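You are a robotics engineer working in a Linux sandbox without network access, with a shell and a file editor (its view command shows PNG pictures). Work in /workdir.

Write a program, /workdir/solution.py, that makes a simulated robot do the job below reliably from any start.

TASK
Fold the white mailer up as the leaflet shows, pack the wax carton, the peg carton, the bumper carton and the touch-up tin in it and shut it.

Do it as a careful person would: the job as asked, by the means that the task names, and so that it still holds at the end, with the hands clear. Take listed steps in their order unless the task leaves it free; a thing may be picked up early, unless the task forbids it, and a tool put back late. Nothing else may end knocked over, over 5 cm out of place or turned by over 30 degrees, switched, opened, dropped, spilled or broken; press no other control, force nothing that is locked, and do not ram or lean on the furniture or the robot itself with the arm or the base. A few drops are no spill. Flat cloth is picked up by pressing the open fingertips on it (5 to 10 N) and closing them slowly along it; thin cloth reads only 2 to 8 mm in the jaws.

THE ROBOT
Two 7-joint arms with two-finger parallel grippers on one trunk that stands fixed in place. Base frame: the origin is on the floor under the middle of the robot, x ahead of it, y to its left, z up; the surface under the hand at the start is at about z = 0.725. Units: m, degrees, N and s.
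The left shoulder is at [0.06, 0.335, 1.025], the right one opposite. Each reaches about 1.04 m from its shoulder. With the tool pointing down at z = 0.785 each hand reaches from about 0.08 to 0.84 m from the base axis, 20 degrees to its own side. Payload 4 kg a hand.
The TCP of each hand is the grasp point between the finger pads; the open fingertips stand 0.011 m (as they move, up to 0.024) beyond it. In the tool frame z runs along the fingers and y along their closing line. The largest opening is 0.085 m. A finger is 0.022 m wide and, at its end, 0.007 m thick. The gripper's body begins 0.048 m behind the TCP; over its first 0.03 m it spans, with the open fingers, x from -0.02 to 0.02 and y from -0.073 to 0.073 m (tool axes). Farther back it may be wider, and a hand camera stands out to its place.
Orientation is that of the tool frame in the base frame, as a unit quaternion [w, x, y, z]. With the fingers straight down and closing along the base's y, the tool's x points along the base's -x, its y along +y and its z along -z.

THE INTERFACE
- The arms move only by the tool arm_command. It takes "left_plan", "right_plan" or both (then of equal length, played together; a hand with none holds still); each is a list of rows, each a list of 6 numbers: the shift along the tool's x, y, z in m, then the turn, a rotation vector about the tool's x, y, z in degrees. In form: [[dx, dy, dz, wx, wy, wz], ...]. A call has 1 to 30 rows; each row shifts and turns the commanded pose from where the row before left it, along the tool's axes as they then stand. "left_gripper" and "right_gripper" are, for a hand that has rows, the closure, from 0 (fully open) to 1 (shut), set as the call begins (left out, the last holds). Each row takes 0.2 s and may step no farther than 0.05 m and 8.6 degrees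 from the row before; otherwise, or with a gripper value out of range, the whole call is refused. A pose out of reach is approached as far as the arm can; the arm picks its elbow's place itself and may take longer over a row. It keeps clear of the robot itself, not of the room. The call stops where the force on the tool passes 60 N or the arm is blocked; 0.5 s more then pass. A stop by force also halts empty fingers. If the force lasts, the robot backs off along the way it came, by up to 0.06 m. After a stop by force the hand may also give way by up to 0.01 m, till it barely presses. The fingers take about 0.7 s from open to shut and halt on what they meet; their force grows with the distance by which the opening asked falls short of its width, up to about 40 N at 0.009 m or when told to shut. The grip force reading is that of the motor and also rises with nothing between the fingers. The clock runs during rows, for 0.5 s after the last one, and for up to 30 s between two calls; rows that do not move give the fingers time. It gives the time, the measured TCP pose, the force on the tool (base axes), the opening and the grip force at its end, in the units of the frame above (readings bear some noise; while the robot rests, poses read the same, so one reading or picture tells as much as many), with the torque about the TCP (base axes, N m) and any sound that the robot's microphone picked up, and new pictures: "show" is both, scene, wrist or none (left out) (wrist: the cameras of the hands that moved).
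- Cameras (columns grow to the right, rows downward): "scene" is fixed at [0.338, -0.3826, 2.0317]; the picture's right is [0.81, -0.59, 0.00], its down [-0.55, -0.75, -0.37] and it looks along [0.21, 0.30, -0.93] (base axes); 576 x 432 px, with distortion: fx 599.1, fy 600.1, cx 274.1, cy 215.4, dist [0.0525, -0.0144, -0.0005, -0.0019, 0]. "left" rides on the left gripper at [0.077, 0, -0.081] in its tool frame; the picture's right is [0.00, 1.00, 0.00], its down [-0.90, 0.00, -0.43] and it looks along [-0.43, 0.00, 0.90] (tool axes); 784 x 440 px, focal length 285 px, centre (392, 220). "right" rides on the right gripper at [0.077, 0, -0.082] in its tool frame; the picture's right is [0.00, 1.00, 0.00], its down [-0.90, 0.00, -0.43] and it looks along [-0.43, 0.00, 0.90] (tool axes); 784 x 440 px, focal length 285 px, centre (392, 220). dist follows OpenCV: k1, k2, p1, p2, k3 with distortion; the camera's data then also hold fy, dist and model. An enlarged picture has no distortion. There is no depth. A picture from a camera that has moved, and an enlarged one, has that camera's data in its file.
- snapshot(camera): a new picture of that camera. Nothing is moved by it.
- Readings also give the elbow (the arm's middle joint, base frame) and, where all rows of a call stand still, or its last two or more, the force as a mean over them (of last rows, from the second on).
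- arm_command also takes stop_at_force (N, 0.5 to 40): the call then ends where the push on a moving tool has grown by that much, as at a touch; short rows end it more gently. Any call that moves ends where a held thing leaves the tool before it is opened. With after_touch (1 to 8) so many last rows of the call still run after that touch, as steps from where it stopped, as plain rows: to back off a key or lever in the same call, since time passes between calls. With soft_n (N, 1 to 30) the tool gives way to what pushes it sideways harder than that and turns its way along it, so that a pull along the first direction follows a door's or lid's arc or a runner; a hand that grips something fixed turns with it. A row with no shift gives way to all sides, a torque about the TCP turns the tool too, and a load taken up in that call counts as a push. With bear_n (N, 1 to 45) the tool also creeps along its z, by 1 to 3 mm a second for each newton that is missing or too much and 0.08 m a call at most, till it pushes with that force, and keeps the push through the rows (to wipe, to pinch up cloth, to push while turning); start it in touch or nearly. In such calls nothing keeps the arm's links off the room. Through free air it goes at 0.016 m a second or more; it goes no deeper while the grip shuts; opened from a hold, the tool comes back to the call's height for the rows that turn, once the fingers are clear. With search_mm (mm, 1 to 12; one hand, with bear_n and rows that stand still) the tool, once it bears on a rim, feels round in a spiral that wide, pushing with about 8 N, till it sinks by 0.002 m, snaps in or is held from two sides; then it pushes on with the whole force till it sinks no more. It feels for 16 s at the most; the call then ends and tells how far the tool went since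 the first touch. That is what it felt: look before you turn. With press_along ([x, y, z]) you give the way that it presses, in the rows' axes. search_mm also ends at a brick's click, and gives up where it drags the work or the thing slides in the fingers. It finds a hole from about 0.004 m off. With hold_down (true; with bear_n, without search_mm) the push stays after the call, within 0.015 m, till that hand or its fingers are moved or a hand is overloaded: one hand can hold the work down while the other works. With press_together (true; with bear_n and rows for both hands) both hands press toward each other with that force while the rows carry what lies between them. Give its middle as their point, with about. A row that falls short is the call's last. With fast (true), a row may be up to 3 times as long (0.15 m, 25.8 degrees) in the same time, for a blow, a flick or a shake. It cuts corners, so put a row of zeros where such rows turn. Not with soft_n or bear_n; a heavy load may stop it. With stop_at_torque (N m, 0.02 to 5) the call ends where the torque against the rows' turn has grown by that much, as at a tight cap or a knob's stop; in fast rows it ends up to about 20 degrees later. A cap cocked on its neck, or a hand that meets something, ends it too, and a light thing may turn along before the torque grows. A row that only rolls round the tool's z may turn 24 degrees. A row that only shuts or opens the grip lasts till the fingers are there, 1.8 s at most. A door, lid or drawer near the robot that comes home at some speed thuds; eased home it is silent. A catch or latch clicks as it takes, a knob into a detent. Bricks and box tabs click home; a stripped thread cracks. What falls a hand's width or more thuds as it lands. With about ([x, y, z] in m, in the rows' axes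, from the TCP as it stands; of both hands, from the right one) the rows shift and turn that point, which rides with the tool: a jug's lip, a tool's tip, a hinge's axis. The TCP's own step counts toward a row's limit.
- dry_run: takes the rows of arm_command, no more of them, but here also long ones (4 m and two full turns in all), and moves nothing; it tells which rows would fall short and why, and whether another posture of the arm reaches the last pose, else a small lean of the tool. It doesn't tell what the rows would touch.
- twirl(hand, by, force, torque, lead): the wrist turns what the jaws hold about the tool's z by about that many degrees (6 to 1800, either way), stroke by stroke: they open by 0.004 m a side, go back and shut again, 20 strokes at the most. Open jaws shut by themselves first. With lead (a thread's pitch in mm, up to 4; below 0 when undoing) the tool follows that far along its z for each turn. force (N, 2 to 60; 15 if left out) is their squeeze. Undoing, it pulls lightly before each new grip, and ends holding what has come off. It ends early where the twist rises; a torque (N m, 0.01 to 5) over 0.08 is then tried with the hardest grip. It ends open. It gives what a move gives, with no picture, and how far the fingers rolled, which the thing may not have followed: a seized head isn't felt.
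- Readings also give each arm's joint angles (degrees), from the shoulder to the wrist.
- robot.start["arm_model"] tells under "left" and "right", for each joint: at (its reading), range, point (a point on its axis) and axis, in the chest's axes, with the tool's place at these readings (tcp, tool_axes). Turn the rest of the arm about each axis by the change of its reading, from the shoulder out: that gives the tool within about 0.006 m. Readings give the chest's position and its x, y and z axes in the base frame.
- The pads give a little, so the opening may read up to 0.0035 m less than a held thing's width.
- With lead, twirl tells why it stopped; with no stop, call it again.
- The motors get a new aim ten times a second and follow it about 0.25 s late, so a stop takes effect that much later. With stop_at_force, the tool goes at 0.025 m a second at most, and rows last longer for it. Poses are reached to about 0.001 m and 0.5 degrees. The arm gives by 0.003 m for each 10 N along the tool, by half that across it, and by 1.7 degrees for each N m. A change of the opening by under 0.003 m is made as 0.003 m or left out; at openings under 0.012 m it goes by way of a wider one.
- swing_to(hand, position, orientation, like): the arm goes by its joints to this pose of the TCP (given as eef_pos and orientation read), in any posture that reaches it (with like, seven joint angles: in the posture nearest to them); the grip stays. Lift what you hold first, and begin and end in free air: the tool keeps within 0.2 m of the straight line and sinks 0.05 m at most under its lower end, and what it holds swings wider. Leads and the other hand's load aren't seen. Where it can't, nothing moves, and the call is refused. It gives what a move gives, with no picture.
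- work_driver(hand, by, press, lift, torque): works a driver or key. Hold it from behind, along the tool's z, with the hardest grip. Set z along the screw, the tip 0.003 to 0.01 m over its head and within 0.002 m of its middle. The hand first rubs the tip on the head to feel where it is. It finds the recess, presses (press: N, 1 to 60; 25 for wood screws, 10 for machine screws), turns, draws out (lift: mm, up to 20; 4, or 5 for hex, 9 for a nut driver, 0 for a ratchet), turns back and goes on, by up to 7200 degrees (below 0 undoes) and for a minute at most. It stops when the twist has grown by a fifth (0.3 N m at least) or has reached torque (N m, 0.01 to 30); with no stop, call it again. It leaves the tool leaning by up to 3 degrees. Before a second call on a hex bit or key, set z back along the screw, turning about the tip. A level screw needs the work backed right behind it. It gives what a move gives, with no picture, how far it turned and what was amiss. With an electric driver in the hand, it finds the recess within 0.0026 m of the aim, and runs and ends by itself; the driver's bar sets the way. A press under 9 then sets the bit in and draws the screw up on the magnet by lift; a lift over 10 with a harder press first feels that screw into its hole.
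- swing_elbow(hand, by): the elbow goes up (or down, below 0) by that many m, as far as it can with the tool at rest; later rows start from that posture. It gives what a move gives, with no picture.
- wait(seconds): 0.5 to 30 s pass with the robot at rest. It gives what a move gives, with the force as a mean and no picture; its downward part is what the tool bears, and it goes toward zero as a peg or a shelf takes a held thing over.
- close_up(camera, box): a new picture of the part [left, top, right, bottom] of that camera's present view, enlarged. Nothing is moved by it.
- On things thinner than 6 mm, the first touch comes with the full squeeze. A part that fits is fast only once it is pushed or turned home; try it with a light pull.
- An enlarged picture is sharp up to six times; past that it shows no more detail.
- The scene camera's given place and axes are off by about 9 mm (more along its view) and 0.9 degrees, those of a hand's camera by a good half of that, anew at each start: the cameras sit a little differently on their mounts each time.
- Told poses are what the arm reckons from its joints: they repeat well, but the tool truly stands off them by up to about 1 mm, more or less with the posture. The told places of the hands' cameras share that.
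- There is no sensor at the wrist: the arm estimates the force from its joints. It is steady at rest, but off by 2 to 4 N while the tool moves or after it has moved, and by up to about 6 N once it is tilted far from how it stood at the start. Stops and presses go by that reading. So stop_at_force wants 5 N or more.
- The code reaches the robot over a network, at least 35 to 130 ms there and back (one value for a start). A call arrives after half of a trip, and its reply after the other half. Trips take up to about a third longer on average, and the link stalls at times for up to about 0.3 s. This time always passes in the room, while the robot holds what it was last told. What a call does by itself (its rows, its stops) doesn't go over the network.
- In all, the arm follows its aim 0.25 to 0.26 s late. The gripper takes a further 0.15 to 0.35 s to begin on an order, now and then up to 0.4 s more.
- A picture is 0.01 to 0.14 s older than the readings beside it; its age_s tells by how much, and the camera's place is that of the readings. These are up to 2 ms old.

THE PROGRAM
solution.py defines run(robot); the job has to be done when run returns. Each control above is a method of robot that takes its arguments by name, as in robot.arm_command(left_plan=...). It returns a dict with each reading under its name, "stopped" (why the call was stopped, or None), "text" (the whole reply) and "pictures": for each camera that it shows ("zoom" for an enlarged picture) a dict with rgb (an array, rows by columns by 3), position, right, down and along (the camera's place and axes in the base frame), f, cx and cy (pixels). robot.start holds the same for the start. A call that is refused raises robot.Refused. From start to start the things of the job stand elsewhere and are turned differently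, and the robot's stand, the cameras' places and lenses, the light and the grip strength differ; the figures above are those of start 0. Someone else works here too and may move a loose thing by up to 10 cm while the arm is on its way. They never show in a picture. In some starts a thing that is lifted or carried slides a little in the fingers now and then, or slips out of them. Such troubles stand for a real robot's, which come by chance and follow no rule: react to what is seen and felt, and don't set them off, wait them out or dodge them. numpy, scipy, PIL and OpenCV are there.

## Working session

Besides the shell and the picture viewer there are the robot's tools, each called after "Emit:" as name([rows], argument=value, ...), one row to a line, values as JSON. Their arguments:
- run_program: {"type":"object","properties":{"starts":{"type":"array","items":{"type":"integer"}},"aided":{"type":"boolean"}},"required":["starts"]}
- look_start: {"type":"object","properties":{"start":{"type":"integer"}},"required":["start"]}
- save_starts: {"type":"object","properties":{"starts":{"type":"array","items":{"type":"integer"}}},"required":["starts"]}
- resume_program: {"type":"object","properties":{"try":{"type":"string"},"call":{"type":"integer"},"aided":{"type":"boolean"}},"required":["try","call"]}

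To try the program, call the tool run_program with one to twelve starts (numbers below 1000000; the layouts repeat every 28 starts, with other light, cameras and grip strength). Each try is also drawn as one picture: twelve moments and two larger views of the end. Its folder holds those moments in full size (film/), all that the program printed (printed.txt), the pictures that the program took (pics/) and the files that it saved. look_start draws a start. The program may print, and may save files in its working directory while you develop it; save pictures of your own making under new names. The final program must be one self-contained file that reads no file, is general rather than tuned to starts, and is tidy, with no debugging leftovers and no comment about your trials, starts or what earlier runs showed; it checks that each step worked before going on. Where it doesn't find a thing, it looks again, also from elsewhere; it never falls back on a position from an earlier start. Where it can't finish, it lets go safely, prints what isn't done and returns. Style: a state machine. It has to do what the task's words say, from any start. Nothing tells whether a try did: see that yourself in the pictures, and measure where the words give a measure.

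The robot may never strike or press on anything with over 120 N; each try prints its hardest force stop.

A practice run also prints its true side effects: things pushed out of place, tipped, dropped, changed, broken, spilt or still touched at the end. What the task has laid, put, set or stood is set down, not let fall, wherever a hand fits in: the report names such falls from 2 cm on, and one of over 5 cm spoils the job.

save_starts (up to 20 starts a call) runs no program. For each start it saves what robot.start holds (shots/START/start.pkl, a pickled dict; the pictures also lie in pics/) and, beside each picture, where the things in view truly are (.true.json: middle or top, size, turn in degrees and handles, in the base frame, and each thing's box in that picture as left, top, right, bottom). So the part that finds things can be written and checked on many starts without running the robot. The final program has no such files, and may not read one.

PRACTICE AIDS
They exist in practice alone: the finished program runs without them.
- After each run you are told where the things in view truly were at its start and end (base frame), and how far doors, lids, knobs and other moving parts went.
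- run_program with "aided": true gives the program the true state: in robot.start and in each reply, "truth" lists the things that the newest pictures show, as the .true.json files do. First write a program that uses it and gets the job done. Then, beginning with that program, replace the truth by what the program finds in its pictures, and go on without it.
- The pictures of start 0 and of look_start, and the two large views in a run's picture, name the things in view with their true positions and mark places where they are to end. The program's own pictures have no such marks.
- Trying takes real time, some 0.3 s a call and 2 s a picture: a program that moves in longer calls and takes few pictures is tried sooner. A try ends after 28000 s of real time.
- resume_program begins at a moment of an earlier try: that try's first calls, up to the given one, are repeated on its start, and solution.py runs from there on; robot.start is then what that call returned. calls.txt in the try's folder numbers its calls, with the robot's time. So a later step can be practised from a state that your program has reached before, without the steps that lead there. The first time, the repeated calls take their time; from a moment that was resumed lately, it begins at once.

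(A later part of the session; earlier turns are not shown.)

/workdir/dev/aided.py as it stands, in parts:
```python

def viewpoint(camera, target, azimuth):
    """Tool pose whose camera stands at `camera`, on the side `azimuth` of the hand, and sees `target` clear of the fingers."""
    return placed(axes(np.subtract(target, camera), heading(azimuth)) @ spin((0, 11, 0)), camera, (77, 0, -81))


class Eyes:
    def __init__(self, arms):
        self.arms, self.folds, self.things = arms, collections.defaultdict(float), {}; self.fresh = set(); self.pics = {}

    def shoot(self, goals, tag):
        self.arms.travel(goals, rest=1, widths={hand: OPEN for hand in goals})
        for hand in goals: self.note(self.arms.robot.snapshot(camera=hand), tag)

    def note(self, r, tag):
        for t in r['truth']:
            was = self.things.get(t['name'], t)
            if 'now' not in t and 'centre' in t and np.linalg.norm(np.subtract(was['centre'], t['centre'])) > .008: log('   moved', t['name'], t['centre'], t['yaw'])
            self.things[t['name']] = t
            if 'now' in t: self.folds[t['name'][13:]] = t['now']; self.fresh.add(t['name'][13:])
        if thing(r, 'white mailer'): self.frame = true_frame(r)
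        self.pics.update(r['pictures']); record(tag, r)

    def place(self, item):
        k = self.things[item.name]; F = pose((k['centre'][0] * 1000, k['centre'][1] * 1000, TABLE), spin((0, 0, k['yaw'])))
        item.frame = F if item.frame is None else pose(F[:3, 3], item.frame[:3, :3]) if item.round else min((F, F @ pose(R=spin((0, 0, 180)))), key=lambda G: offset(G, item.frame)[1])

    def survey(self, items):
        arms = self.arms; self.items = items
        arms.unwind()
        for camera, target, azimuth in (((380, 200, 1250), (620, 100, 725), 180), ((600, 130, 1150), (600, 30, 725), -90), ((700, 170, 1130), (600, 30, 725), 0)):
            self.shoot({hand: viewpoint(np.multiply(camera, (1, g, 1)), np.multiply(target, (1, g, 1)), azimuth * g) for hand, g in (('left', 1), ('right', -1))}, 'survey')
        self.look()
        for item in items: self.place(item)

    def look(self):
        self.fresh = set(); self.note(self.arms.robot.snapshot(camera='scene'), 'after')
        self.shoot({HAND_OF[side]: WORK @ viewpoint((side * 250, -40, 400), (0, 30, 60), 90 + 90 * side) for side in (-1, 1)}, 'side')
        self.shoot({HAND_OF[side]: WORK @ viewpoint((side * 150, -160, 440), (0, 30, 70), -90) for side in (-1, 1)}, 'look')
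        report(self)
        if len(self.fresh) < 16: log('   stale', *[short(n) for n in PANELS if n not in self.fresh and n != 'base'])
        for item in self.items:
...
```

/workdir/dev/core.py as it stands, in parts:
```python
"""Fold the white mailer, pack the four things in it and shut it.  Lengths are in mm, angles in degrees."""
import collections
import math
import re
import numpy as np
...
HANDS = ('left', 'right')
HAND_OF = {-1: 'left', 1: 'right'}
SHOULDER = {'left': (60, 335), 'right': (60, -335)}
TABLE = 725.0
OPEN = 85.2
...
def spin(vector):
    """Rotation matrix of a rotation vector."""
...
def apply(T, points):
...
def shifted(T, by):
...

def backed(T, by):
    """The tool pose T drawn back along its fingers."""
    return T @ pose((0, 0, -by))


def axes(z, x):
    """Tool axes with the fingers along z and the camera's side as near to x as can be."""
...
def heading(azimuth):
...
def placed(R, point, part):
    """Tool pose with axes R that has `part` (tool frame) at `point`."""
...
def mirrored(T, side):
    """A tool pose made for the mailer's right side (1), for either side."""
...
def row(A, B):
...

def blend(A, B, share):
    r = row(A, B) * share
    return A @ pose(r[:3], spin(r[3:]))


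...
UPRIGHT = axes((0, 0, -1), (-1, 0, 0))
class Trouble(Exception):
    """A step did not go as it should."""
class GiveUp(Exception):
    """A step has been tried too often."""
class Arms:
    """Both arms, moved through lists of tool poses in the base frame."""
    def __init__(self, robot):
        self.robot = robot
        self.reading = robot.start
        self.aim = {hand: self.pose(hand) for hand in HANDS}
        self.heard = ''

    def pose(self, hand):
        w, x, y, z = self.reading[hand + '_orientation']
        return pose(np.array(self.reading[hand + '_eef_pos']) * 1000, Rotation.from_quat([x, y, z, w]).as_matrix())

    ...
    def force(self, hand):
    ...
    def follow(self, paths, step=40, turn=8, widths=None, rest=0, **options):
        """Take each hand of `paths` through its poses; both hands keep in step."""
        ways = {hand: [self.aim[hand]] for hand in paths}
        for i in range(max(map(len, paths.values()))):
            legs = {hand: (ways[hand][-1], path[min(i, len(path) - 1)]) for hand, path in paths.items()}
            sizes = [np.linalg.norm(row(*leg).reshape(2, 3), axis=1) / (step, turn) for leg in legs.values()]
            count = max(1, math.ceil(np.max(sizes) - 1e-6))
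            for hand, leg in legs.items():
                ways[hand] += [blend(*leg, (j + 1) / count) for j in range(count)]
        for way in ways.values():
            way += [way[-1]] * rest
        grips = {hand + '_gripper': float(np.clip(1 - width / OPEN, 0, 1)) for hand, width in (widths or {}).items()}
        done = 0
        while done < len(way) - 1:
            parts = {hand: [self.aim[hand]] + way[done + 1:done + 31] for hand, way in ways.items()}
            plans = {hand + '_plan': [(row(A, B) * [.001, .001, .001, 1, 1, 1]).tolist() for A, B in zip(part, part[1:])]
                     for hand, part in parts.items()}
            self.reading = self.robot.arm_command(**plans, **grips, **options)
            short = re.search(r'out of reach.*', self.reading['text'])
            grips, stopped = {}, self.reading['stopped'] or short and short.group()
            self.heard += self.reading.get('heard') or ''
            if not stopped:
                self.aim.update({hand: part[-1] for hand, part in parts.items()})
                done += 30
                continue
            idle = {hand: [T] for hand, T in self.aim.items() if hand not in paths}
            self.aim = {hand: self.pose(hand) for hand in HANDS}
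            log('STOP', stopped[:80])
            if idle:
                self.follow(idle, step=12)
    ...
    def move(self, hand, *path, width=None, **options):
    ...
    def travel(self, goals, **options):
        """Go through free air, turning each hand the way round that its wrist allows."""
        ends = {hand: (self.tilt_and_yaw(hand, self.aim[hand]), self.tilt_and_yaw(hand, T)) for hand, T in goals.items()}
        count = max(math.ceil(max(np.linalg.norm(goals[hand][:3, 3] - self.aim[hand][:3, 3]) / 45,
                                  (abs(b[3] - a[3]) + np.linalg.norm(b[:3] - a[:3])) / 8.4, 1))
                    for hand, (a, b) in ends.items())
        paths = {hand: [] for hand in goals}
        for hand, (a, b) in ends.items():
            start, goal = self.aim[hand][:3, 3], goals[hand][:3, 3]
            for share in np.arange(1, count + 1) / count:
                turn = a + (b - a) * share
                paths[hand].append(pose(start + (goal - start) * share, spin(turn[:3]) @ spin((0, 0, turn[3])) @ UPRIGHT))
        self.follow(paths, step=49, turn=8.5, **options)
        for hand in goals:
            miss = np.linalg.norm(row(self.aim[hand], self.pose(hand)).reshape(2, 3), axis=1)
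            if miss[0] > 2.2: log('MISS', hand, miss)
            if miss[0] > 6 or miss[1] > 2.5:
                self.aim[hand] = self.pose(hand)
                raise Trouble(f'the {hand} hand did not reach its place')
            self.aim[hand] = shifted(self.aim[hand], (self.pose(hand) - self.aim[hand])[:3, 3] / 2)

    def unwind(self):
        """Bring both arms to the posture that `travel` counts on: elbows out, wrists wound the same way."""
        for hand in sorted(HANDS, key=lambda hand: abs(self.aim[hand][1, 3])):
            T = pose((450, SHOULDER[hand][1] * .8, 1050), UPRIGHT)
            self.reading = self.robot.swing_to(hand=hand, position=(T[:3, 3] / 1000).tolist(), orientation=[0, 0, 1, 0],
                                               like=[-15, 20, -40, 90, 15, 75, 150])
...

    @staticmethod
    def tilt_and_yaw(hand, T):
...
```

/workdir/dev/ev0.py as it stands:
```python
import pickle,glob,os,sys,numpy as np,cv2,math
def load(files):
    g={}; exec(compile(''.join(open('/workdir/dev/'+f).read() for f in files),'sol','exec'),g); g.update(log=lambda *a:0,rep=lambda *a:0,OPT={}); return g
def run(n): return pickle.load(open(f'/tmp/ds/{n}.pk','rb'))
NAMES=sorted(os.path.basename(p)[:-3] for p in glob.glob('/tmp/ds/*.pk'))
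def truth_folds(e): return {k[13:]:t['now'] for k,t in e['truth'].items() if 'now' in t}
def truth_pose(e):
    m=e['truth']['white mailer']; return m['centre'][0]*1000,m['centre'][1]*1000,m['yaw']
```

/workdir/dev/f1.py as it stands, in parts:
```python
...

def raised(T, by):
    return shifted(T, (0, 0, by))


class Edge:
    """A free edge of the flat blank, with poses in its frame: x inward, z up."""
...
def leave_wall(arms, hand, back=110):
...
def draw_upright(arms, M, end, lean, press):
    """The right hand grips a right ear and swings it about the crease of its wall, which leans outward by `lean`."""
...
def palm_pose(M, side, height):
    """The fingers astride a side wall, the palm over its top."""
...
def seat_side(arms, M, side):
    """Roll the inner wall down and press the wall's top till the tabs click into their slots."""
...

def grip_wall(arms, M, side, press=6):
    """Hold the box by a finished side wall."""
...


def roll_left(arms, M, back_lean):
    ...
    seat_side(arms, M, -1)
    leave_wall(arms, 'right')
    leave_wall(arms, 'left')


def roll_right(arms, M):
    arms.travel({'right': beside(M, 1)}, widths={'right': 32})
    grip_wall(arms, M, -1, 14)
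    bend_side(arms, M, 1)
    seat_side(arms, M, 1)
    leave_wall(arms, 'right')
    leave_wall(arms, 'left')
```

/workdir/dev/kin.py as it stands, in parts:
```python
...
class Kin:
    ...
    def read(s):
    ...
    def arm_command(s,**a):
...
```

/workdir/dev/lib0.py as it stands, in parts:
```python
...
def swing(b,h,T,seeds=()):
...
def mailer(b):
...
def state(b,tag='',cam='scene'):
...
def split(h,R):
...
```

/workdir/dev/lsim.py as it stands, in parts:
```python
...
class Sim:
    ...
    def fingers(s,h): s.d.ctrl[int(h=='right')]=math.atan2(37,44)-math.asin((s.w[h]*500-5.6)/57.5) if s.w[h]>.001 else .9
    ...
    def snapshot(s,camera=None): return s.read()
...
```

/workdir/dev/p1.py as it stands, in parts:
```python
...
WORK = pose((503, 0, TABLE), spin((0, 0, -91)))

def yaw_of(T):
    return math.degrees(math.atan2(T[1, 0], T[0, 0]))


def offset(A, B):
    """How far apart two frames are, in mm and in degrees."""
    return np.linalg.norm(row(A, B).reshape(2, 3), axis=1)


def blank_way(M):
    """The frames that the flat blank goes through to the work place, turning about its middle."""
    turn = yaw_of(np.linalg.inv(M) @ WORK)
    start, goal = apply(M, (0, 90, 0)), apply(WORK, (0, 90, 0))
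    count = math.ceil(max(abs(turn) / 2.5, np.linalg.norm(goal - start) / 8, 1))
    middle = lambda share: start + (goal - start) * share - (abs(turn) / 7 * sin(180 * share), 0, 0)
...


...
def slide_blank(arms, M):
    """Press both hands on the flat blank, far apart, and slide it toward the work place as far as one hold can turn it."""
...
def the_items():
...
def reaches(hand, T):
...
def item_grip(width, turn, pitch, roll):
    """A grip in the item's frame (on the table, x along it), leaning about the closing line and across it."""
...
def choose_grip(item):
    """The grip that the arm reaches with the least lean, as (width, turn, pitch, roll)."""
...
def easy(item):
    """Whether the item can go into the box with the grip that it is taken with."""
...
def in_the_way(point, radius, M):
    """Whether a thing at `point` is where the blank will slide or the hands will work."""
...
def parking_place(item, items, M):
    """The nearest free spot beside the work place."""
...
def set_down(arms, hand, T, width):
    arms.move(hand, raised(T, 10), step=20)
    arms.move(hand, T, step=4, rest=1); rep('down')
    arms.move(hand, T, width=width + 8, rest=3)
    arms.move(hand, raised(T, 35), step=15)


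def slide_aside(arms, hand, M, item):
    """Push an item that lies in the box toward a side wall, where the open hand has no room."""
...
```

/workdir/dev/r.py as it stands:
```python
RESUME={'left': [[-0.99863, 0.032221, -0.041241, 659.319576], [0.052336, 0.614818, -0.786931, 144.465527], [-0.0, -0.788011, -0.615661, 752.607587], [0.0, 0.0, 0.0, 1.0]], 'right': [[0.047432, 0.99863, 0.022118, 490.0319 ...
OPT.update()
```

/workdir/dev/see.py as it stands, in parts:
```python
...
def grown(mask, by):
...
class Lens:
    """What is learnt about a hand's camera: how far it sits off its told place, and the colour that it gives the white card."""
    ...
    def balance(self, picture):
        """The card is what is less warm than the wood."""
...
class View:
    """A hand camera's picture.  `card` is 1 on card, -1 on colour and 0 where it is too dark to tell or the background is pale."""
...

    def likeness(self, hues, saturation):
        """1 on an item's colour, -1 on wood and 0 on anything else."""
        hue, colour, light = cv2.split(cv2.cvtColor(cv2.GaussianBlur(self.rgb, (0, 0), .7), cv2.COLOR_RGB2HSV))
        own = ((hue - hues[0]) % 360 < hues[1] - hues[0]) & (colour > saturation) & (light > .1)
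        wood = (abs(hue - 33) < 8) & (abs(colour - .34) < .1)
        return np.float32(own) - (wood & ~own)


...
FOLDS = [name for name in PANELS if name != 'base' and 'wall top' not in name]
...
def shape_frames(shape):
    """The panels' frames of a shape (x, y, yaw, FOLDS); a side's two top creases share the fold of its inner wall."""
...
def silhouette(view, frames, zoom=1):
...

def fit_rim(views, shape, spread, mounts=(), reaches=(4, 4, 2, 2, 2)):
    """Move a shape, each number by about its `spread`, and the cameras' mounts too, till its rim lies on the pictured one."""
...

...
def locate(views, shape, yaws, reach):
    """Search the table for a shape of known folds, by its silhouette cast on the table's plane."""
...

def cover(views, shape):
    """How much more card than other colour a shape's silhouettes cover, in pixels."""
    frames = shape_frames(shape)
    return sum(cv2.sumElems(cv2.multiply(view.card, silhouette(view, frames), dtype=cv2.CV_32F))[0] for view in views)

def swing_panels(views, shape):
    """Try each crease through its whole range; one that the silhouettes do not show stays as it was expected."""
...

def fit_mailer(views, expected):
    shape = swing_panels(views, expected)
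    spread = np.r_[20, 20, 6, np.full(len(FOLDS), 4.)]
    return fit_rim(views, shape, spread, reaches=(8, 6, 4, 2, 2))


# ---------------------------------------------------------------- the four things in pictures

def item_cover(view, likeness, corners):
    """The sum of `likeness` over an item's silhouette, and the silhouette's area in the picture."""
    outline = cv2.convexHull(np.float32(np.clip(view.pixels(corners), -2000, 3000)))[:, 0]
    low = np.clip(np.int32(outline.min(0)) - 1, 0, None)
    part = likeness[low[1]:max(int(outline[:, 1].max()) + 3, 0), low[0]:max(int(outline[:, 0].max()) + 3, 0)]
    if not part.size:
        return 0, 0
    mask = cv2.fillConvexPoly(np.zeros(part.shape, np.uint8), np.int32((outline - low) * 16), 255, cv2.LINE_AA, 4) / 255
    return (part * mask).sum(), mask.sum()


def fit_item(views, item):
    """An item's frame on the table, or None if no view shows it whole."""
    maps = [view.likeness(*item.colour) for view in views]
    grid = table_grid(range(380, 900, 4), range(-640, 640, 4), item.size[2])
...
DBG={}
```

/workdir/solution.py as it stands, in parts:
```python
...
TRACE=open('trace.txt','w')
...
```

```bash
cd /workdir/dev; python3 - <<'E'
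s=open('see.py').read()
# ---- mailer fit with a wider search
a=s.index('def fit_mailer(')
b=s.index('# ---------------------------------------------------------------- the four things in pictures')
s=s[:a]+'''def fit_mailer(views, expected):
    """The shape that the views show, and how well it fits, from 0 to 1.  The search widens as long as the fit is poor."""
    spread = np.r_[20, 20, 6, np.full(len(FOLDS), 4.)]
    fits, start = [], expected
    for reach in (0, 60, 160, 60):
        if reach:
            start = locate(views, start, start[2] + np.arange(-reach, reach + 1, 10) / 4, reach)
        shape, quality = fit_rim(views, swing_panels(views, start), spread, reaches=(8, 6, 4, 2, 2))
        fits.append((shape, quality))
        if quality > .72:
            break
        start = shape if len(fits) % 2 else np.r_[shape[:3], expected[3:]]
    DBG['fits'] = len(fits)
    return max(fits, key=lambda fit: fit[1])


'''+s[b:]
s=s.replace('''    def likeness(self, hues, saturation):
        """1 on an item's colour, -1 on wood and 0 on anything else."""
        hue, colour, light = cv2.split(cv2.cvtColor(cv2.GaussianBlur(self.rgb, (0, 0), .7), cv2.COLOR_RGB2HSV))
        own = ((hue - hues[0]) % 360 < hues[1] - hues[0]) & (colour > saturation) & (light > .1)
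        wood = (abs(hue - 33) < 8) & (abs(colour - .34) < .1)
        return np.float32(own) - (wood & ~own)
''','''    def likeness(self, hues, saturation, mailer):
        """1 on an item's colour, -1 on wood and 0 on anything else; within the `mailer` there is no wood to mistake it for."""
        hue, colour, light = cv2.split(cv2.cvtColor(cv2.GaussianBlur(self.rgb, (0, 0), .7), cv2.COLOR_RGB2HSV))
        own = ((hue - hues[0]) % 360 < hues[1] - hues[0]) & (colour > np.where(mailer, .2, saturation)) & (light > .1)
        wood = (abs(hue - 33) < 8) & (abs(colour - .34) < .1)
        return np.float32(own) - (wood & ~own)
''')
s=s.replace("def fit_item(views, item):","def fit_item(views, item, frames):").replace("view.likeness(*item.colour) for","view.likeness(*item.colour, ~grown(1 - silhouette(view, frames), 5)) for")
s=s.replace("def cover(views, shape):","def cover(views, shape):").replace("""    return sum(cv2.sumElems(cv2.multiply(view.card, silhouette(view, frames), dtype=cv2.CV_32F))[0] for view in views)""","""    masks = [silhouette(view, frames) for view in views]
    return sum(cv2.mean(view.card, mask)[0] * cv2.countNonZero(mask) for view, mask in zip(views, masks))""")
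s=s.replace("\nDBG={}\n","\n")
s=s.replace("""def fit_rim(views, shape, spread, mounts=(), reaches=(4, 4, 2, 2, 2)):""","def fit_rim(views, shape, spread, reaches, mounts=()):")
open('see.py','w').write(s)

open('eyes.py','w').write('''

def viewpoint(camera, target, azimuth):
    """Tool pose whose camera stands at `camera`, on the side `azimuth` of the hand, and sees `target` clear of the fingers."""
    return placed(axes(np.subtract(target, camera), heading(azimuth)) @ spin((0, 11, 0)), camera, (77, 0, -81))


def viewpoints(frame, camera, target, azimuth):
    """A viewpoint of the right hand, given in `frame`, and its mirror image for the left hand."""
    return {hand: frame @ mirrored(viewpoint(camera, target, azimuth), side) for side, hand in HAND_OF.items()}


ROOM = pose((0, 0, TABLE), spin((0, 0, -90)))
WIDE_VIEWS = [viewpoints(ROOM, *view) for view in (((200, 380, 525), (100, 620, 0), -90), ((130, 600, 425), (30, 600, 0), 180),
                                                   ((170, 700, 405), (30, 600, 0), 90))]
WORK_VIEWS = [(viewpoints(WORK, (250, -40, 400), (0, 30, 60), 180), (-65, 55, -88, 103, 15, 52, 80)),
              (viewpoints(WORK, (150, -160, 440), (0, 30, 70), -90), (-48, 35, -106, 98, 35, 66, 118))]


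class Eyes:
    """Keeps the mailer's shape and the items' frames up to date from the hands' cameras."""

    def __init__(self, arms, items):
        self.arms, self.items = arms, items
        self.lenses = {hand: Lens() for hand in HANDS}
        self.shape = np.r_[600., 0, 0, np.zeros(len(FOLDS))]
        self.clear = [1] * 2 * len(WORK_VIEWS)

    @property
    def frame(self):
        return shape_frames(self.shape)[0]

    @property
    def folds(self):
        return dict(zip(FOLDS, self.shape[3:]))

    def wide_pictures(self):
        pictures = []
        self.arms.unwind()
        for goals in WIDE_VIEWS:
            self.arms.travel(goals, widths={hand: OPEN for hand in HANDS}, rest=1)
            pictures += [(hand, self.arms.picture(hand)) for hand in HANDS]
        return pictures

    def work_pictures(self):
        pictures = []
        for goals, posture in WORK_VIEWS:
            self.arms.take_posture(goals, posture)
            pictures += [(hand, self.arms.picture(hand)) for hand in HANDS]
        return pictures

    def views(self, pictures, clear=()):
        return [View(picture, self.lenses[hand], *clear[i:i + 1]) for i, (hand, picture) in enumerate(pictures)]

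    def survey(self):
        """Find the flat blank and the items, and gauge both cameras on the blank."""
        pictures = self.wide_pictures() + self.work_pictures()
        for hand, picture in pictures[:2]:
            self.lenses[hand].balance(picture)
        views = self.views(pictures)
        shape = locate(views[:2], self.shape, range(-180, 180, 4), 240)
        shape, quality = fit_rim(views, shape, np.r_[30, 30, 10, np.zeros(len(FOLDS))], (14, 12, 8, 6, 4, 2, 2, 2),
                                 [lens.mount for lens in self.lenses.values()])
        DBG['quality'] = quality
        if quality < .6:
            raise Trouble('the flat blank is not found')
        self.accept(shape, views[-len(self.clear):])
        if self.find_items(views):
            raise Trouble('not all four things are found')

    def look(self, folds=None, frame=None):
        """Measure the mailer and the items anew; `folds` and `frame` are what the last step should have made of the mailer."""
        expected = self.shape.copy()
        expected[3:] = list({**self.folds, **(folds or {})}.values())
        if frame is not None:
            expected[:3] = *frame[:2, 3], yaw_of(frame)
        views = self.views(self.work_pictures(), self.clear)
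        shape, quality = fit_mailer(views, expected)
        if quality < .55:
            wide = self.views(self.wide_pictures())
            views = self.views(self.work_pictures(), self.clear)
            shape, quality = fit_mailer(views + wide, expected)
        DBG['quality'] = quality
        if quality < .45:
            raise GiveUp('the mailer cannot be made out')
        self.accept(shape, views)
        self.find_items(views)

    def accept(self, shape, views):
        """Keep a shape, and note where the background that it leaves free is as pale as card."""
        self.shape, frames = shape, shape_frames(shape)
        self.clear = [np.where(grown(silhouette(view, frames), 4), view.clear, ~grown(view.pale > -.3, 1)) for view in views]

    def find_items(self, views, items=None):
        """Update the frames of the items that the views show, and give those that they do not."""
        missing = []
        for item in items or self.items:
            frame = fit_item(views, item, shape_frames(self.shape))
            if frame is None:
                missing.append(item)
            elif item.frame is None:
                item.frame = frame
            else:
                item.frame = min((frame @ pose(R=spin((0, 0, turn))) for turn in (0, 180)), key=lambda F: offset(F, item.frame)[1])
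        return missing

    def find(self, item, hand):
        """Look for an item from where the hand is, and if it is not there, over the whole table."""
        if self.find_items(self.views([(hand, self.arms.picture(hand))]), [item]):
            self.arms.withdraw()
            if self.find_items(self.views(self.work_pictures() + self.wide_pictures()), [item]):
                raise GiveUp(f'the {item.name} is nowhere to be seen')
            raise Trouble(f'the {item.name} is no longer where it was')

    def inside(self, item):
        x, y, _ = apply(np.linalg.inv(self.frame), item.frame[:3, 3])
        return abs(x) < 100 and abs(y) < 65
''')

s=open('core.py').read()
s=s.replace("        self.heard = ''\n","        self.clicks = 0\n")
s=s.replace("""            self.reading = self.robot.arm_command(**plans, **grips, **options)
""","""            self.reading = self.call('arm_command', **plans, **grips, **options)
""").replace("            self.heard += self.reading.get('heard') or ''\n","")
s=s.replace('''    def pose(self, hand):''','''    def call(self, control, **arguments):
        try:
            reply = getattr(self.robot, control)(**arguments)
        except self.robot.Refused as refusal:
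            raise Trouble(str(refusal))
        self.clicks += (reply.get('heard') or '').count('click')
        return reply

    def picture(self, hand):
        return self.call('snapshot', camera=hand)['pictures'][hand]

    def pose(self, hand):''')
a=s.index('    def unwind(self):'); b=s.index('    @staticmethod')
s=s[:a]+'''    def swing(self, hand, T, posture):
        x, y, z, w = Rotation.from_matrix(T[:3, :3]).as_quat()
        self.reading = self.call('swing_to', hand=hand, position=(T[:3, 3] / 1000).tolist(), orientation=[w, x, y, z], like=list(posture))
        self.aim[hand] = self.pose(hand) if self.reading['stopped'] else T

    def unwind(self):
        """Bring both arms to the posture that `travel` counts on: elbows out, wrists wound the same way."""
        for hand in sorted(HANDS, key=lambda hand: abs(self.aim[hand][1, 3])):
            self.swing(hand, pose((450, SHOULDER[hand][1] * .8, 1050), UPRIGHT), (-15, 20, -40, 90, 15, 75, 150))

    def take_posture(self, goals, posture):
        """Travel with open hands, and set an arm right that has not arrived, or not with its joints near `posture`."""
        with contextlib.suppress(Trouble):
            self.travel(goals, widths={hand: OPEN for hand in goals}, rest=1)
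        for hand, T in goals.items():
            if max(offset(self.pose(hand), T)) > 4 or max(abs(np.subtract(self.reading[hand + '_joint angles'], posture))) > 50:
                log('   swing', hand, self.reading[hand + '_joint angles'])
                self.swing(hand, T, posture)
                self.move(hand, T, width=OPEN, rest=2)

    def withdraw(self):
        """Let go of the card and take both hands out of the way."""
        for hand in HANDS:
            T = self.pose(hand)
            for path, width in (([T], None), ([T], min(max(42, self.width(hand) + 8), OPEN)),
                                ([backed(T, 60), raised(backed(T, 60), max(0, 900 - T[2, 3]))], None)):
                with contextlib.suppress(Trouble):
                    if T[2, 3] < 1000:
                        self.move(hand, *path, width=width, step=12, rest=1 + 2 * bool(width))

'''+s[b:]
s=s.replace("import collections\n","import collections\nimport contextlib\n")
s=s.replace('''def backed(T, by):''','''def raised(T, by):
    return shifted(T, (0, 0, by))


def backed(T, by):''')
s=s.replace('''def blend(A, B, share):''','''def offset(A, B):
    """How far apart two frames are, in mm and in degrees."""
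    return np.linalg.norm(row(A, B).reshape(2, 3), axis=1)


def yaw_of(T):
    return math.degrees(math.atan2(T[1, 0], T[0, 0]))


def blend(A, B, share):''')
s=s.replace("sizes = [np.linalg.norm(row(*leg).reshape(2, 3), axis=1) / (step, turn)","sizes = [offset(*leg) / (step, turn)").replace("miss = np.linalg.norm(row(self.aim[hand], self.pose(hand)).reshape(2, 3), axis=1)","miss = offset(self.aim[hand], self.pose(hand))")
open('core.py','w').write(s)
s=open('f1.py').read()
s=s.replace('''def raised(T, by):
    return shifted(T, (0, 0, by))


''','')
s=s.replace('''def grip_wall(arms''','''def latch(arms, M, side):
    """Squeeze the side and press it down by turns, till both of its tabs have clicked."""
    for _ in range(3):
        if arms.clicks >= 2:
            break
        for height, width in ((-12, 0), (10, 0), (10, 13), (-12, 13)):
            arms.move(HAND_OF[side], palm_pose(M, side, height), width=width, step=5, rest=2); rep(f'latch {height} {width}')


def grip_wall(arms''')
s=s.replace("""    leave_wall(arms, 'right')
    leave_wall(arms, 'left')


def roll_right""","""    leave_wall(arms, 'right')
    latch(arms, M, -1)
    leave_wall(arms, 'left')


def roll_right""").replace("""    seat_side(arms, M, 1)
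""","""    seat_side(arms, M, 1)
    latch(arms, M, 1)
""")
s+='''

def press_side(arms, M, side):
    """Latch a side that stands rolled in."""
    hand, T = HAND_OF[side], palm_pose(M, side, 20)
    arms.travel({hand: backed(T, 100)}, widths={hand: 60})
    arms.move(hand, T, step=20)
    arms.move(hand, T, width=9.3, rest=3)
    arms.move(hand, palm_pose(M, side, -12), step=4, rest=1); rep('palm')
    latch(arms, M, side)
    leave_wall(arms, hand)
'''
open('f1.py','w').write(s)
s=open('p1.py').read()
a=s.index('def yaw_of(T)'); b=s.index('def blank_way')
s=s[:a]+s[b:]
s=s.replace("""    arms.move(hand, raised(T, 10), step=20)
    arms.move(hand, T, step=4, rest=1); rep('down')
""","""    \"\"\"Lower what is held till it stands, on the spot T or on whatever lies there, and let go.\"\"\"
    arms.move(hand, raised(T, 32), step=20, rest=1)
    try:
        arms.move(hand, T, step=5, rest=1, stop_at_force=9)
    except Trouble:
        T = arms.pose(hand)
    rep('down')
""")
open('p1.py','w').write(s)
E
cat > job.py <<'E'


# ---------------------------------------------------------------- the job

class Job:
    """A state machine: each state does one step if the last look shows that it is still needed, and names the state that follows."""

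    def __init__(self, robot):
        self.arms = Arms(robot)
        self.items = the_items()
        self.eyes = Eyes(self.arms, self.items)
        self.tries = collections.Counter()
        self.state = self.survey
        self.rolling = None
        self.latched = set()

    @property
    def M(self):
        return self.eyes.frame

    @property
    def folds(self):
        return self.eyes.folds

    def run(self):
        while self.state:
            try:
                self.state = self.state()
            except Trouble as trouble:
                log('!! TROUBLE', trouble)
                self.attempt(f'get on ({trouble})', 12, 'troubles')
                self.arms.withdraw()
                with contextlib.suppress(Trouble):
                    if self.state != self.survey:
                        self.eyes.look()

    def attempt(self, what, most=3, counter=None):
        self.tries[counter or what] += 1; log('==', what, self.tries[counter or what])
        if self.tries[counter or what] > most:
            raise GiveUp('could not ' + what)

    def step(self, what, action, *arguments, folds):
        """Do one step on the mailer and look whether it has given these folds."""
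        self.attempt(what)
        action(self.arms, self.M, *arguments)
        self.eyes.look(folds)
        return self.state

    def survey(self):
        self.attempt('find the mailer and the four things')
        self.eyes.survey()
        return self.clear_way

    def take(self, item):
        """Look at an item from close by, grip it and lift it; gives the hand and its grip."""
        arms, hand, grip = self.arms, HAND_OF[item.side], choose_grip(item)
        for height in (80, 35):
            seen = item.frame
            arms.travel({hand: raised(seen @ item_grip(*grip), height)}, widths={hand: min(grip[0] + 28, 84)}, rest=1)
            self.eyes.find(item, hand)
            if max(offset(seen, item.frame)) > 12:
                raise Trouble(f'the {item.name} has been moved')
        T = item.frame @ item_grip(*grip)
        arms.move(hand, raised(T, 28), T, step=5, rest=1, stop_at_force=8)
        arms.move(hand, T, width=grip[0] - 5, rest=4); rep(f'grip {grip}')
        arms.move(hand, raised(T, 10), raised(T, 45), step=15); rep('up')
        self.check_held(item, hand, grip)
        return hand, grip

    def check_held(self, item, hand, grip):
        if self.arms.width(hand) < grip[0] - 4.5:
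            raise Trouble(f'the {item.name} is not in the fingers')

    def park(self, item):
        self.attempt('set aside the ' + item.name, 6)
        hand, grip = self.take(item)
        held, spot = item_grip(*grip), parking_place(item, self.items, self.M)
        places = [pose(spot, spin((0, 0, turn))) for turn in range(0, 360, 90)]
        place = min(places, key=lambda F: (not reaches(hand, raised(F @ held, 45)), abs(F[1, 0]) > .5 and not item.round,
                                           abs(Arms.tilt_and_yaw(hand, F @ held)[3])))
        self.arms.travel({hand: raised(place @ held, 45)})
        self.check_held(item, hand, grip)
        set_down(self.arms, hand, place @ held, grip[0])
        self.arms.move(hand, raised(place @ held, 110))
        item.frame = place
        self.eyes.find(item, hand)
        return self.state

    def clear_way(self):
        for item in sorted(self.items, key=lambda item: -abs(item.frame[1, 3])):
            if in_the_way(item.frame[:3, 3], item.radius, self.M) or not easy(item):
                return self.park(item)
        distance, angle = offset(self.M, WORK)
        if distance < 8 and angle < 2:
            return self.back_wall
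        self.attempt('slide the blank to the work place', 9)
        self.eyes.look(frame=slide_blank(self.arms, self.M))
        return self.clear_way

    def back_wall(self):
        wing = self.folds['right lid wing']
        if self.folds['back wall'] > 60:
            return self.front_wall
        if offset(self.M, WORK)[0] > 12 and self.folds['back wall'] < 10:
            return self.clear_way
        if wing < 25 and self.folds['back wall'] < 10:
            return self.step("lift the lid's wing", lift_wing, folds={'right lid wing': 43})
        return self.step('raise the back wall', raise_back, wing,
                         folds={'back wall': 82, 'lid': -16, 'right lid wing': 6, 'left back ear': -35, 'right back ear': -35})

    def front_wall(self):
        if self.folds['front wall'] > 65:
            return self.ears
        return self.step('raise the front wall', raise_front, folds={'front wall': 86, 'left front ear': -38, 'right front ear': -38})

    def ears(self):
        for side in (1, -1):
            ears = {end: name for end, name in ((1, f'{HAND_OF[side]} back ear'), (-1, f'{HAND_OF[side]} front ear')) if self.folds[name] < 60}
            if ears:
                return self.step(f'fold the {HAND_OF[side]} ears in', fold_ears, side, list(ears), folds=dict.fromkeys(ears.values(), 83))
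        return self.lift_sides

    def lift_sides(self):
        for side in (1, -1):
            if self.folds[HAND_OF[side] + ' outer wall'] < 25:
                return self.step(f'lift the {HAND_OF[side]} side', lift_side, side, folds={HAND_OF[side] + ' outer wall': 40})
        self.step('stand the front wall upright', stand_front, 90 - self.folds['front wall'], folds={'front wall': 87})
        return self.roll_sides

    def roll_sides(self):
        if self.rolling and self.arms.clicks >= 2:
            self.latched.add(self.rolling)
        side = next((side for side in (-1, 1) if side not in self.latched), None)
        if side is None:
            return self.pack
        if side != self.rolling:
            self.rolling, self.arms.clicks = side, 0
        name = HAND_OF[side]
        folds = {f'{name} outer wall': 90, f'{name} inner wall': 180, f'{name} front ear': 90, f'{name} back ear': 90,
                 'front wall': 90, 'back wall': 89, 'lid': -20}
        if self.folds[f'{name} outer wall'] > 75:
            return self.step(f'latch the {name} side', press_side, side, folds=folds)
        if side < 0:
            return self.step('roll the left side in', roll_left, 90 - self.folds['back wall'], folds=folds)
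        return self.step('roll the right side in', roll_right, folds=folds)

    def pack(self):
        item = next((item for item in self.items if not self.eyes.inside(item)), None)
        if item is None:
            return self.wings
        if not easy(item):
            return self.park(item)
        self.attempt('pack the ' + item.name, 6)
        arms, M = self.arms, self.M
        gate = lambda R: pose(apply(M, (item.side * 300, -30, 125)), R)
        arms.travel({HAND_OF[item.side]: gate((item.frame @ item_grip(*choose_grip(item)))[:3, :3])})
        hand, grip = self.take(item)
        P = M @ pose((*item.place, 3), spin((0, 0, -90))) @ item_grip(grip[0], 0, grip[2], 0)
        arms.travel({hand: raised(gate(P[:3, :3]), -55)})
        self.check_held(item, hand, grip)
        arms.move(hand, gate(P[:3, :3]), raised(P, 95))
        self.check_held(item, hand, grip)
        set_down(arms, hand, P, grip[0])
        if item.slide:
            slide_aside(arms, hand, M, item)
        arms.move(hand, shifted(arms.aim[hand], M[:3, :3] @ (0, -10, 110)), step=25)
        self.eyes.look()
        return self.pack

    def wings(self):
        for side in (-1, 1):
            wing = HAND_OF[side] + ' lid wing'
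            if self.folds[wing] < 84:
                return self.step(f'fold the {wing}', fold_wing, side, self.folds['lid'], 182, folds={wing: 91, 'lid': -13})
        return self.tuck

    def tuck(self):
        if self.folds['tuck flap'] > 40:
            return self.lid
        return self.step('fold the tuck flap', bend_tuck, self.folds['lid'], folds={'tuck flap': 59, 'lid': -13})

    def lid(self):
        if self.folds['lid'] > 86:
            return None
        self.attempt('shut the lid once', 1)
        return self.step('shut the lid', shut_lid, self.folds['lid'], folds={'lid': 90, 'tuck flap': 90})


def run(robot):
    job = Job(robot)
    try:
        job.run()
    except GiveUp as reason:
        job.arms.withdraw()
        print('Not done:', reason)
E
cat >> f1.py <<'E'


def stand_front(arms, M, lean):
    draw_upright(arms, M, -1, lean, 3)
    leave_wall(arms, 'right')
E
cat > dbg.py <<'E'

LOG=open('log.txt','w'); DATA=open('data.pk','wb'); OPT={}; WAS={}; STATE={'heard':''}; DBG={}; TRUE={}; RESUME={}
import pickle, json, time, traceback
np.set_printoptions(precision=1, suppress=True, linewidth=160)
def log(*a): print(*a,file=LOG,flush=True)
def short(n): return ''.join(w[0] for w in n.replace('white mailer ','').split()).upper()
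def thing(r,n): return next((t for t in r.get('truth') or [] if t['name']==n),None)
def rep(tag):
    a=STATE['arms']; R=spin((0,0,90)); o=[]
    for h in HANDS:
        lag=(R@(a.aim[h]-a.pose(h))[:3,3]).round().astype(int).tolist(); F=R@a.force(h)
        if a.pose(h)[2,3]<1000: o.append(f"{h[0]}:w{a.width(h):.1f}"+(f"/{a.reading[h+'_finger_force']:.0f}" if a.reading[h+'_finger_force']>3 else '')+(f" d{lag}" if max(map(abs,lag))>2 else '')+(f" F{F.round().astype(int).tolist()}" if np.linalg.norm(F)>6 else ''))
    if OPT.get('watch') and re.search(OPT['watch'],tag):
        r=a.robot._r.snapshot(camera='scene'); m=thing(r,'white mailer')
        ch={t['name'][13:]:t['now'] for t in r.get('truth') or [] if 'now' in t and abs(t['now']-WAS.get(t['name'][13:],0))>1.5}; WAS.update(ch)
        o.append('|| '+(f"{m['centre'][0]*1e3:.0f} {m['centre'][1]*1e3:.0f} {m['centre'][2]*1e3-726:.0f} {m['yaw']:.0f} " if m else '')+' '.join(f"{short(k)}={v:.0f}" for k,v in ch.items()))
    log('  %.0f'%a.reading['t'],tag,'|',*[x.replace(', ',',') for x in o],STATE['heard']); STATE['heard']=''
AIMS=open('aims.txt','w'); TRACE=open('trace.txt','w')
class Spy:
    def __init__(s,robot): s._r=robot; s.n=0
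    def __getattr__(s,k):
        f=getattr(s._r,k)
        if k in('start','Refused'): return f
        def g(**a):
            r=f(**a); s.n+=1; STATE['heard']+=r.get('heard') or ''
            if k=='snapshot':
                TRUE.update({t['name']:t for t in r.get('truth') or []}); A=STATE['arms']
                for c,p in r['pictures'].items(): pickle.dump(dict(tag=STATE.get('tag'),camera=c,t=A.reading['t'],truth=r.get('truth'),pic={x:v for x,v in p.items() if x!='rgb'},sum=int(p['rgb'].astype(int).sum()),tool={h:A.pose(h) for h in HANDS},width={h:A.width(h) for h in HANDS}),DATA); DATA.flush()
            if 'left_joint angles' in r:
                extra=[l for l in r['text'].split('\n') if not re.match(r'(left_|right_|t:|chest)',l)]
                print(s.n,r['t'],k[:5],*[h[0]+str(np.round(r[h+'_joint angles']).astype(int).tolist()).replace(' ','') for h in HANDS if h+'_plan' in a or k!='arm_command'],*extra,file=TRACE,flush=True)
            return r
        return g
_follow,_init=Arms.follow,Arms.__init__
def _f(self,*a,**k):
    _follow(self,*a,**k); print(json.dumps([self.reading['t'],{h:T.round(6).tolist() for h,T in self.aim.items()}]),file=AIMS,flush=True)
def _i(self,robot):
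    _init(self,Spy(robot)); self.aim.update({h:np.array(T) for h,T in RESUME.items()}); STATE['arms']=self
Arms.follow,Arms.__init__=_f,_i
E
cat > dbg2.py <<'E'


def _wrap(name):
    f=getattr(Eyes,name)
    def g(self,*a,**k):
        STATE['n']=STATE.get('n',0)+1; STATE['tag']=f"{name} {STATE['n']}"+(' '+a[0].name if name=='find' else ''); TRUE.clear(); t0=time.process_time()
        try: return f(self,*a,**k)
        finally:
            A=self.arms; job=STATE['job']; o=[]
            if name!='find':
                ch={k:v for k,v in self.folds.items() if abs(v-WAS.get('e'+k,0))>3}; WAS.update({'e'+k:v for k,v in ch.items()})
                o+=['%.1f %.1f %.1f q%.2f/%d'%(*self.shape[:3],DBG.get('quality',0),DBG.get('fits',0))]+[f'{short(k)}={v:.0f}' for k,v in ch.items()]
                T={k[13:]:t['now'] for k,t in TRUE.items() if 'now' in t}
                for h in HANDS:
                    if h+' inner wall' in T: T[h+' inner wall']+=T.pop(h+' wall top',T[h+' inner wall'])
                if 'white mailer' in TRUE:
                    m=TRUE['white mailer']; o+=['| true %.0f %.0f %.0f'%(m['centre'][0]*1e3,m['centre'][1]*1e3,m['yaw'])]+[f'{short(k)}={v:.0f}' for k,v in T.items() if k in self.folds and abs(v-self.folds[k])>6]
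            for it in self.items:
                if it.frame is None: o.append(it.name[:3]+' ?'); continue
                if np.linalg.norm(it.frame[:2,3]-WAS.get(it.name,0))>6:
                    WAS[it.name]=it.frame[:2,3]; F=np.linalg.inv(self.frame)@it.frame if self.inside(it) else it.frame
                    o.append(it.name[:3]+'@'*bool(self.inside(it))+'(%.0f,%.0f,%.0f)'%(*F[:2,3],yaw_of(F)))
                t=TRUE.get(it.name)
                if t and (name!='find' or it is a[0]) and np.linalg.norm(it.frame[:2,3]-np.array(t['centre'][:2])*1e3)>7: o.append(f"TRUE {it.name[:3]}{t['centre']}{t['yaw']}")
            if o: log('%.0f'%A.reading['t'],name.upper(),*o)
            pickle.dump(dict(t=A.reading['t'],state=job.state.__name__,shape=self.shape,lenses={h:(l.mount,l.white) for h,l in self.lenses.items()},items=[it.frame for it in self.items],
                             clear=[np.packbits(np.broadcast_to(c,(440,784))>.5) for c in self.clear],latched=job.latched,rolling=job.rolling,clicks=A.clicks),STATES); STATES.flush()
    setattr(Eyes,name,g)
STATES=open('states.pk','wb')
for _n in ('survey','look','find'): _wrap(_n)
_run,_jinit=run,Job.__init__
def _ji(self,robot):
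    _jinit(self,robot); STATE['job']=self
    if 'saved' in OPT:
        import base64,zlib; S=pickle.loads(zlib.decompress(base64.b64decode(OPT['saved']))); e=self.eyes
        e.shape=S['shape']; e.clear=[np.unpackbits(c).reshape(440,784).astype(np.float32) for c in S['clear']]
        for h in HANDS: e.lenses[h].mount[:],e.lenses[h].white[:]=S['lenses'][h]
        for it,F in zip(self.items,S['items']): it.frame=F
        self.latched,self.rolling,self.arms.clicks=S['latched'],S['rolling'],S['clicks']; self.state=getattr(self,OPT.get('start',S['state']))
        if 'first' in OPT: OPT['first'](self)
Job.__init__=_ji
def run(robot):
    try: _run(robot); log('END',dict(STATE['job'].tries).get('troubles',0),'troubles, state',STATE['job'].state and STATE['job'].state.__name__)
    except Exception: log(traceback.format_exc()[-900:])
E
cat > res.py <<'E'
"""res.py RUN TIME [options] -> r.py with the aims and the job's state at the look that ended at that time; prints the call to resume from"""
import sys,json,pickle,base64,zlib
d='/workdir/runs/'+sys.argv[1]; t=float(sys.argv[2])
f=open(d+'/states.pk','rb'); S=[]
while True:
    try: S.append(pickle.load(f))
    except EOFError: break
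S=min(S,key=lambda s:abs(s['t']-t)); t=S['t']
C=[l.split() for l in open(d+'/calls.txt')]; C=[c for c in C if c[0].isdigit()]
i=next(i for i,c in enumerate(C) if float(c[1])>=t-.06)
while i+1<len(C) and 'snapshot' in C[i+1][2]: i+=1
while 'snapshot' in C[i][2]: i-=1
A=[json.loads(l) for l in open(d+'/aims.txt')]; a=[x for x in A if x[0]<=t+.06][-1]
open('/workdir/dev/r.py','w').write(f'RESUME={a[1]}\nOPT.update(saved={base64.b64encode(zlib.compress(pickle.dumps(S)))!r},{sys.argv[3] if len(sys.argv)>3 else ""})\n'); print(d,'t',t,'state',S['state'],'call',C[i][:3])
E
cat > all.sh <<'E'
#!/bin/bash
cd /workdir/dev; ./mk.sh core.py dbg.py r.py model.py f1.py f2.py p1.py see.py eyes.py job.py dbg2.py
E
chmod +x all.sh; echo > r.py; ./all.sh; head -5 ../runs/047_start34/calls.txt | cut -c1-150
python3 - <<'E'
import sys; sys.path.insert(0,'/workdir/dev')
from ev0 import *
g=load(['core.py','model.py','f1.py','f2.py','p1.py','see.py','eyes.py'])
E=run('047_start34'); P=E[0]['pics']+E[1]['pics']
G=[v[h] for v in g['WIDE_VIEWS']+[w[0] for w in g['WORK_VIEWS']] for h in g['HANDS']]
print([g['offset'](p['tool'],T).round(1).tolist() for p,T in zip(P,G)])
E
```

```text
built
1 1.8 s swing_to
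2 3.8 s swing_to
3 5.4 s arm_command
4 5.5 s snapshot
5 5.6 s snapshot
[[0.7, 0.4], [0.5, 0.3], [0.8, 0.3], [0.8, 0.2], [0.3, 0.2], [0.8, 0.1], [1.2, 0.3], [0.5, 0.2], [0.2, 0.2], [0.5, 0.2]]
```

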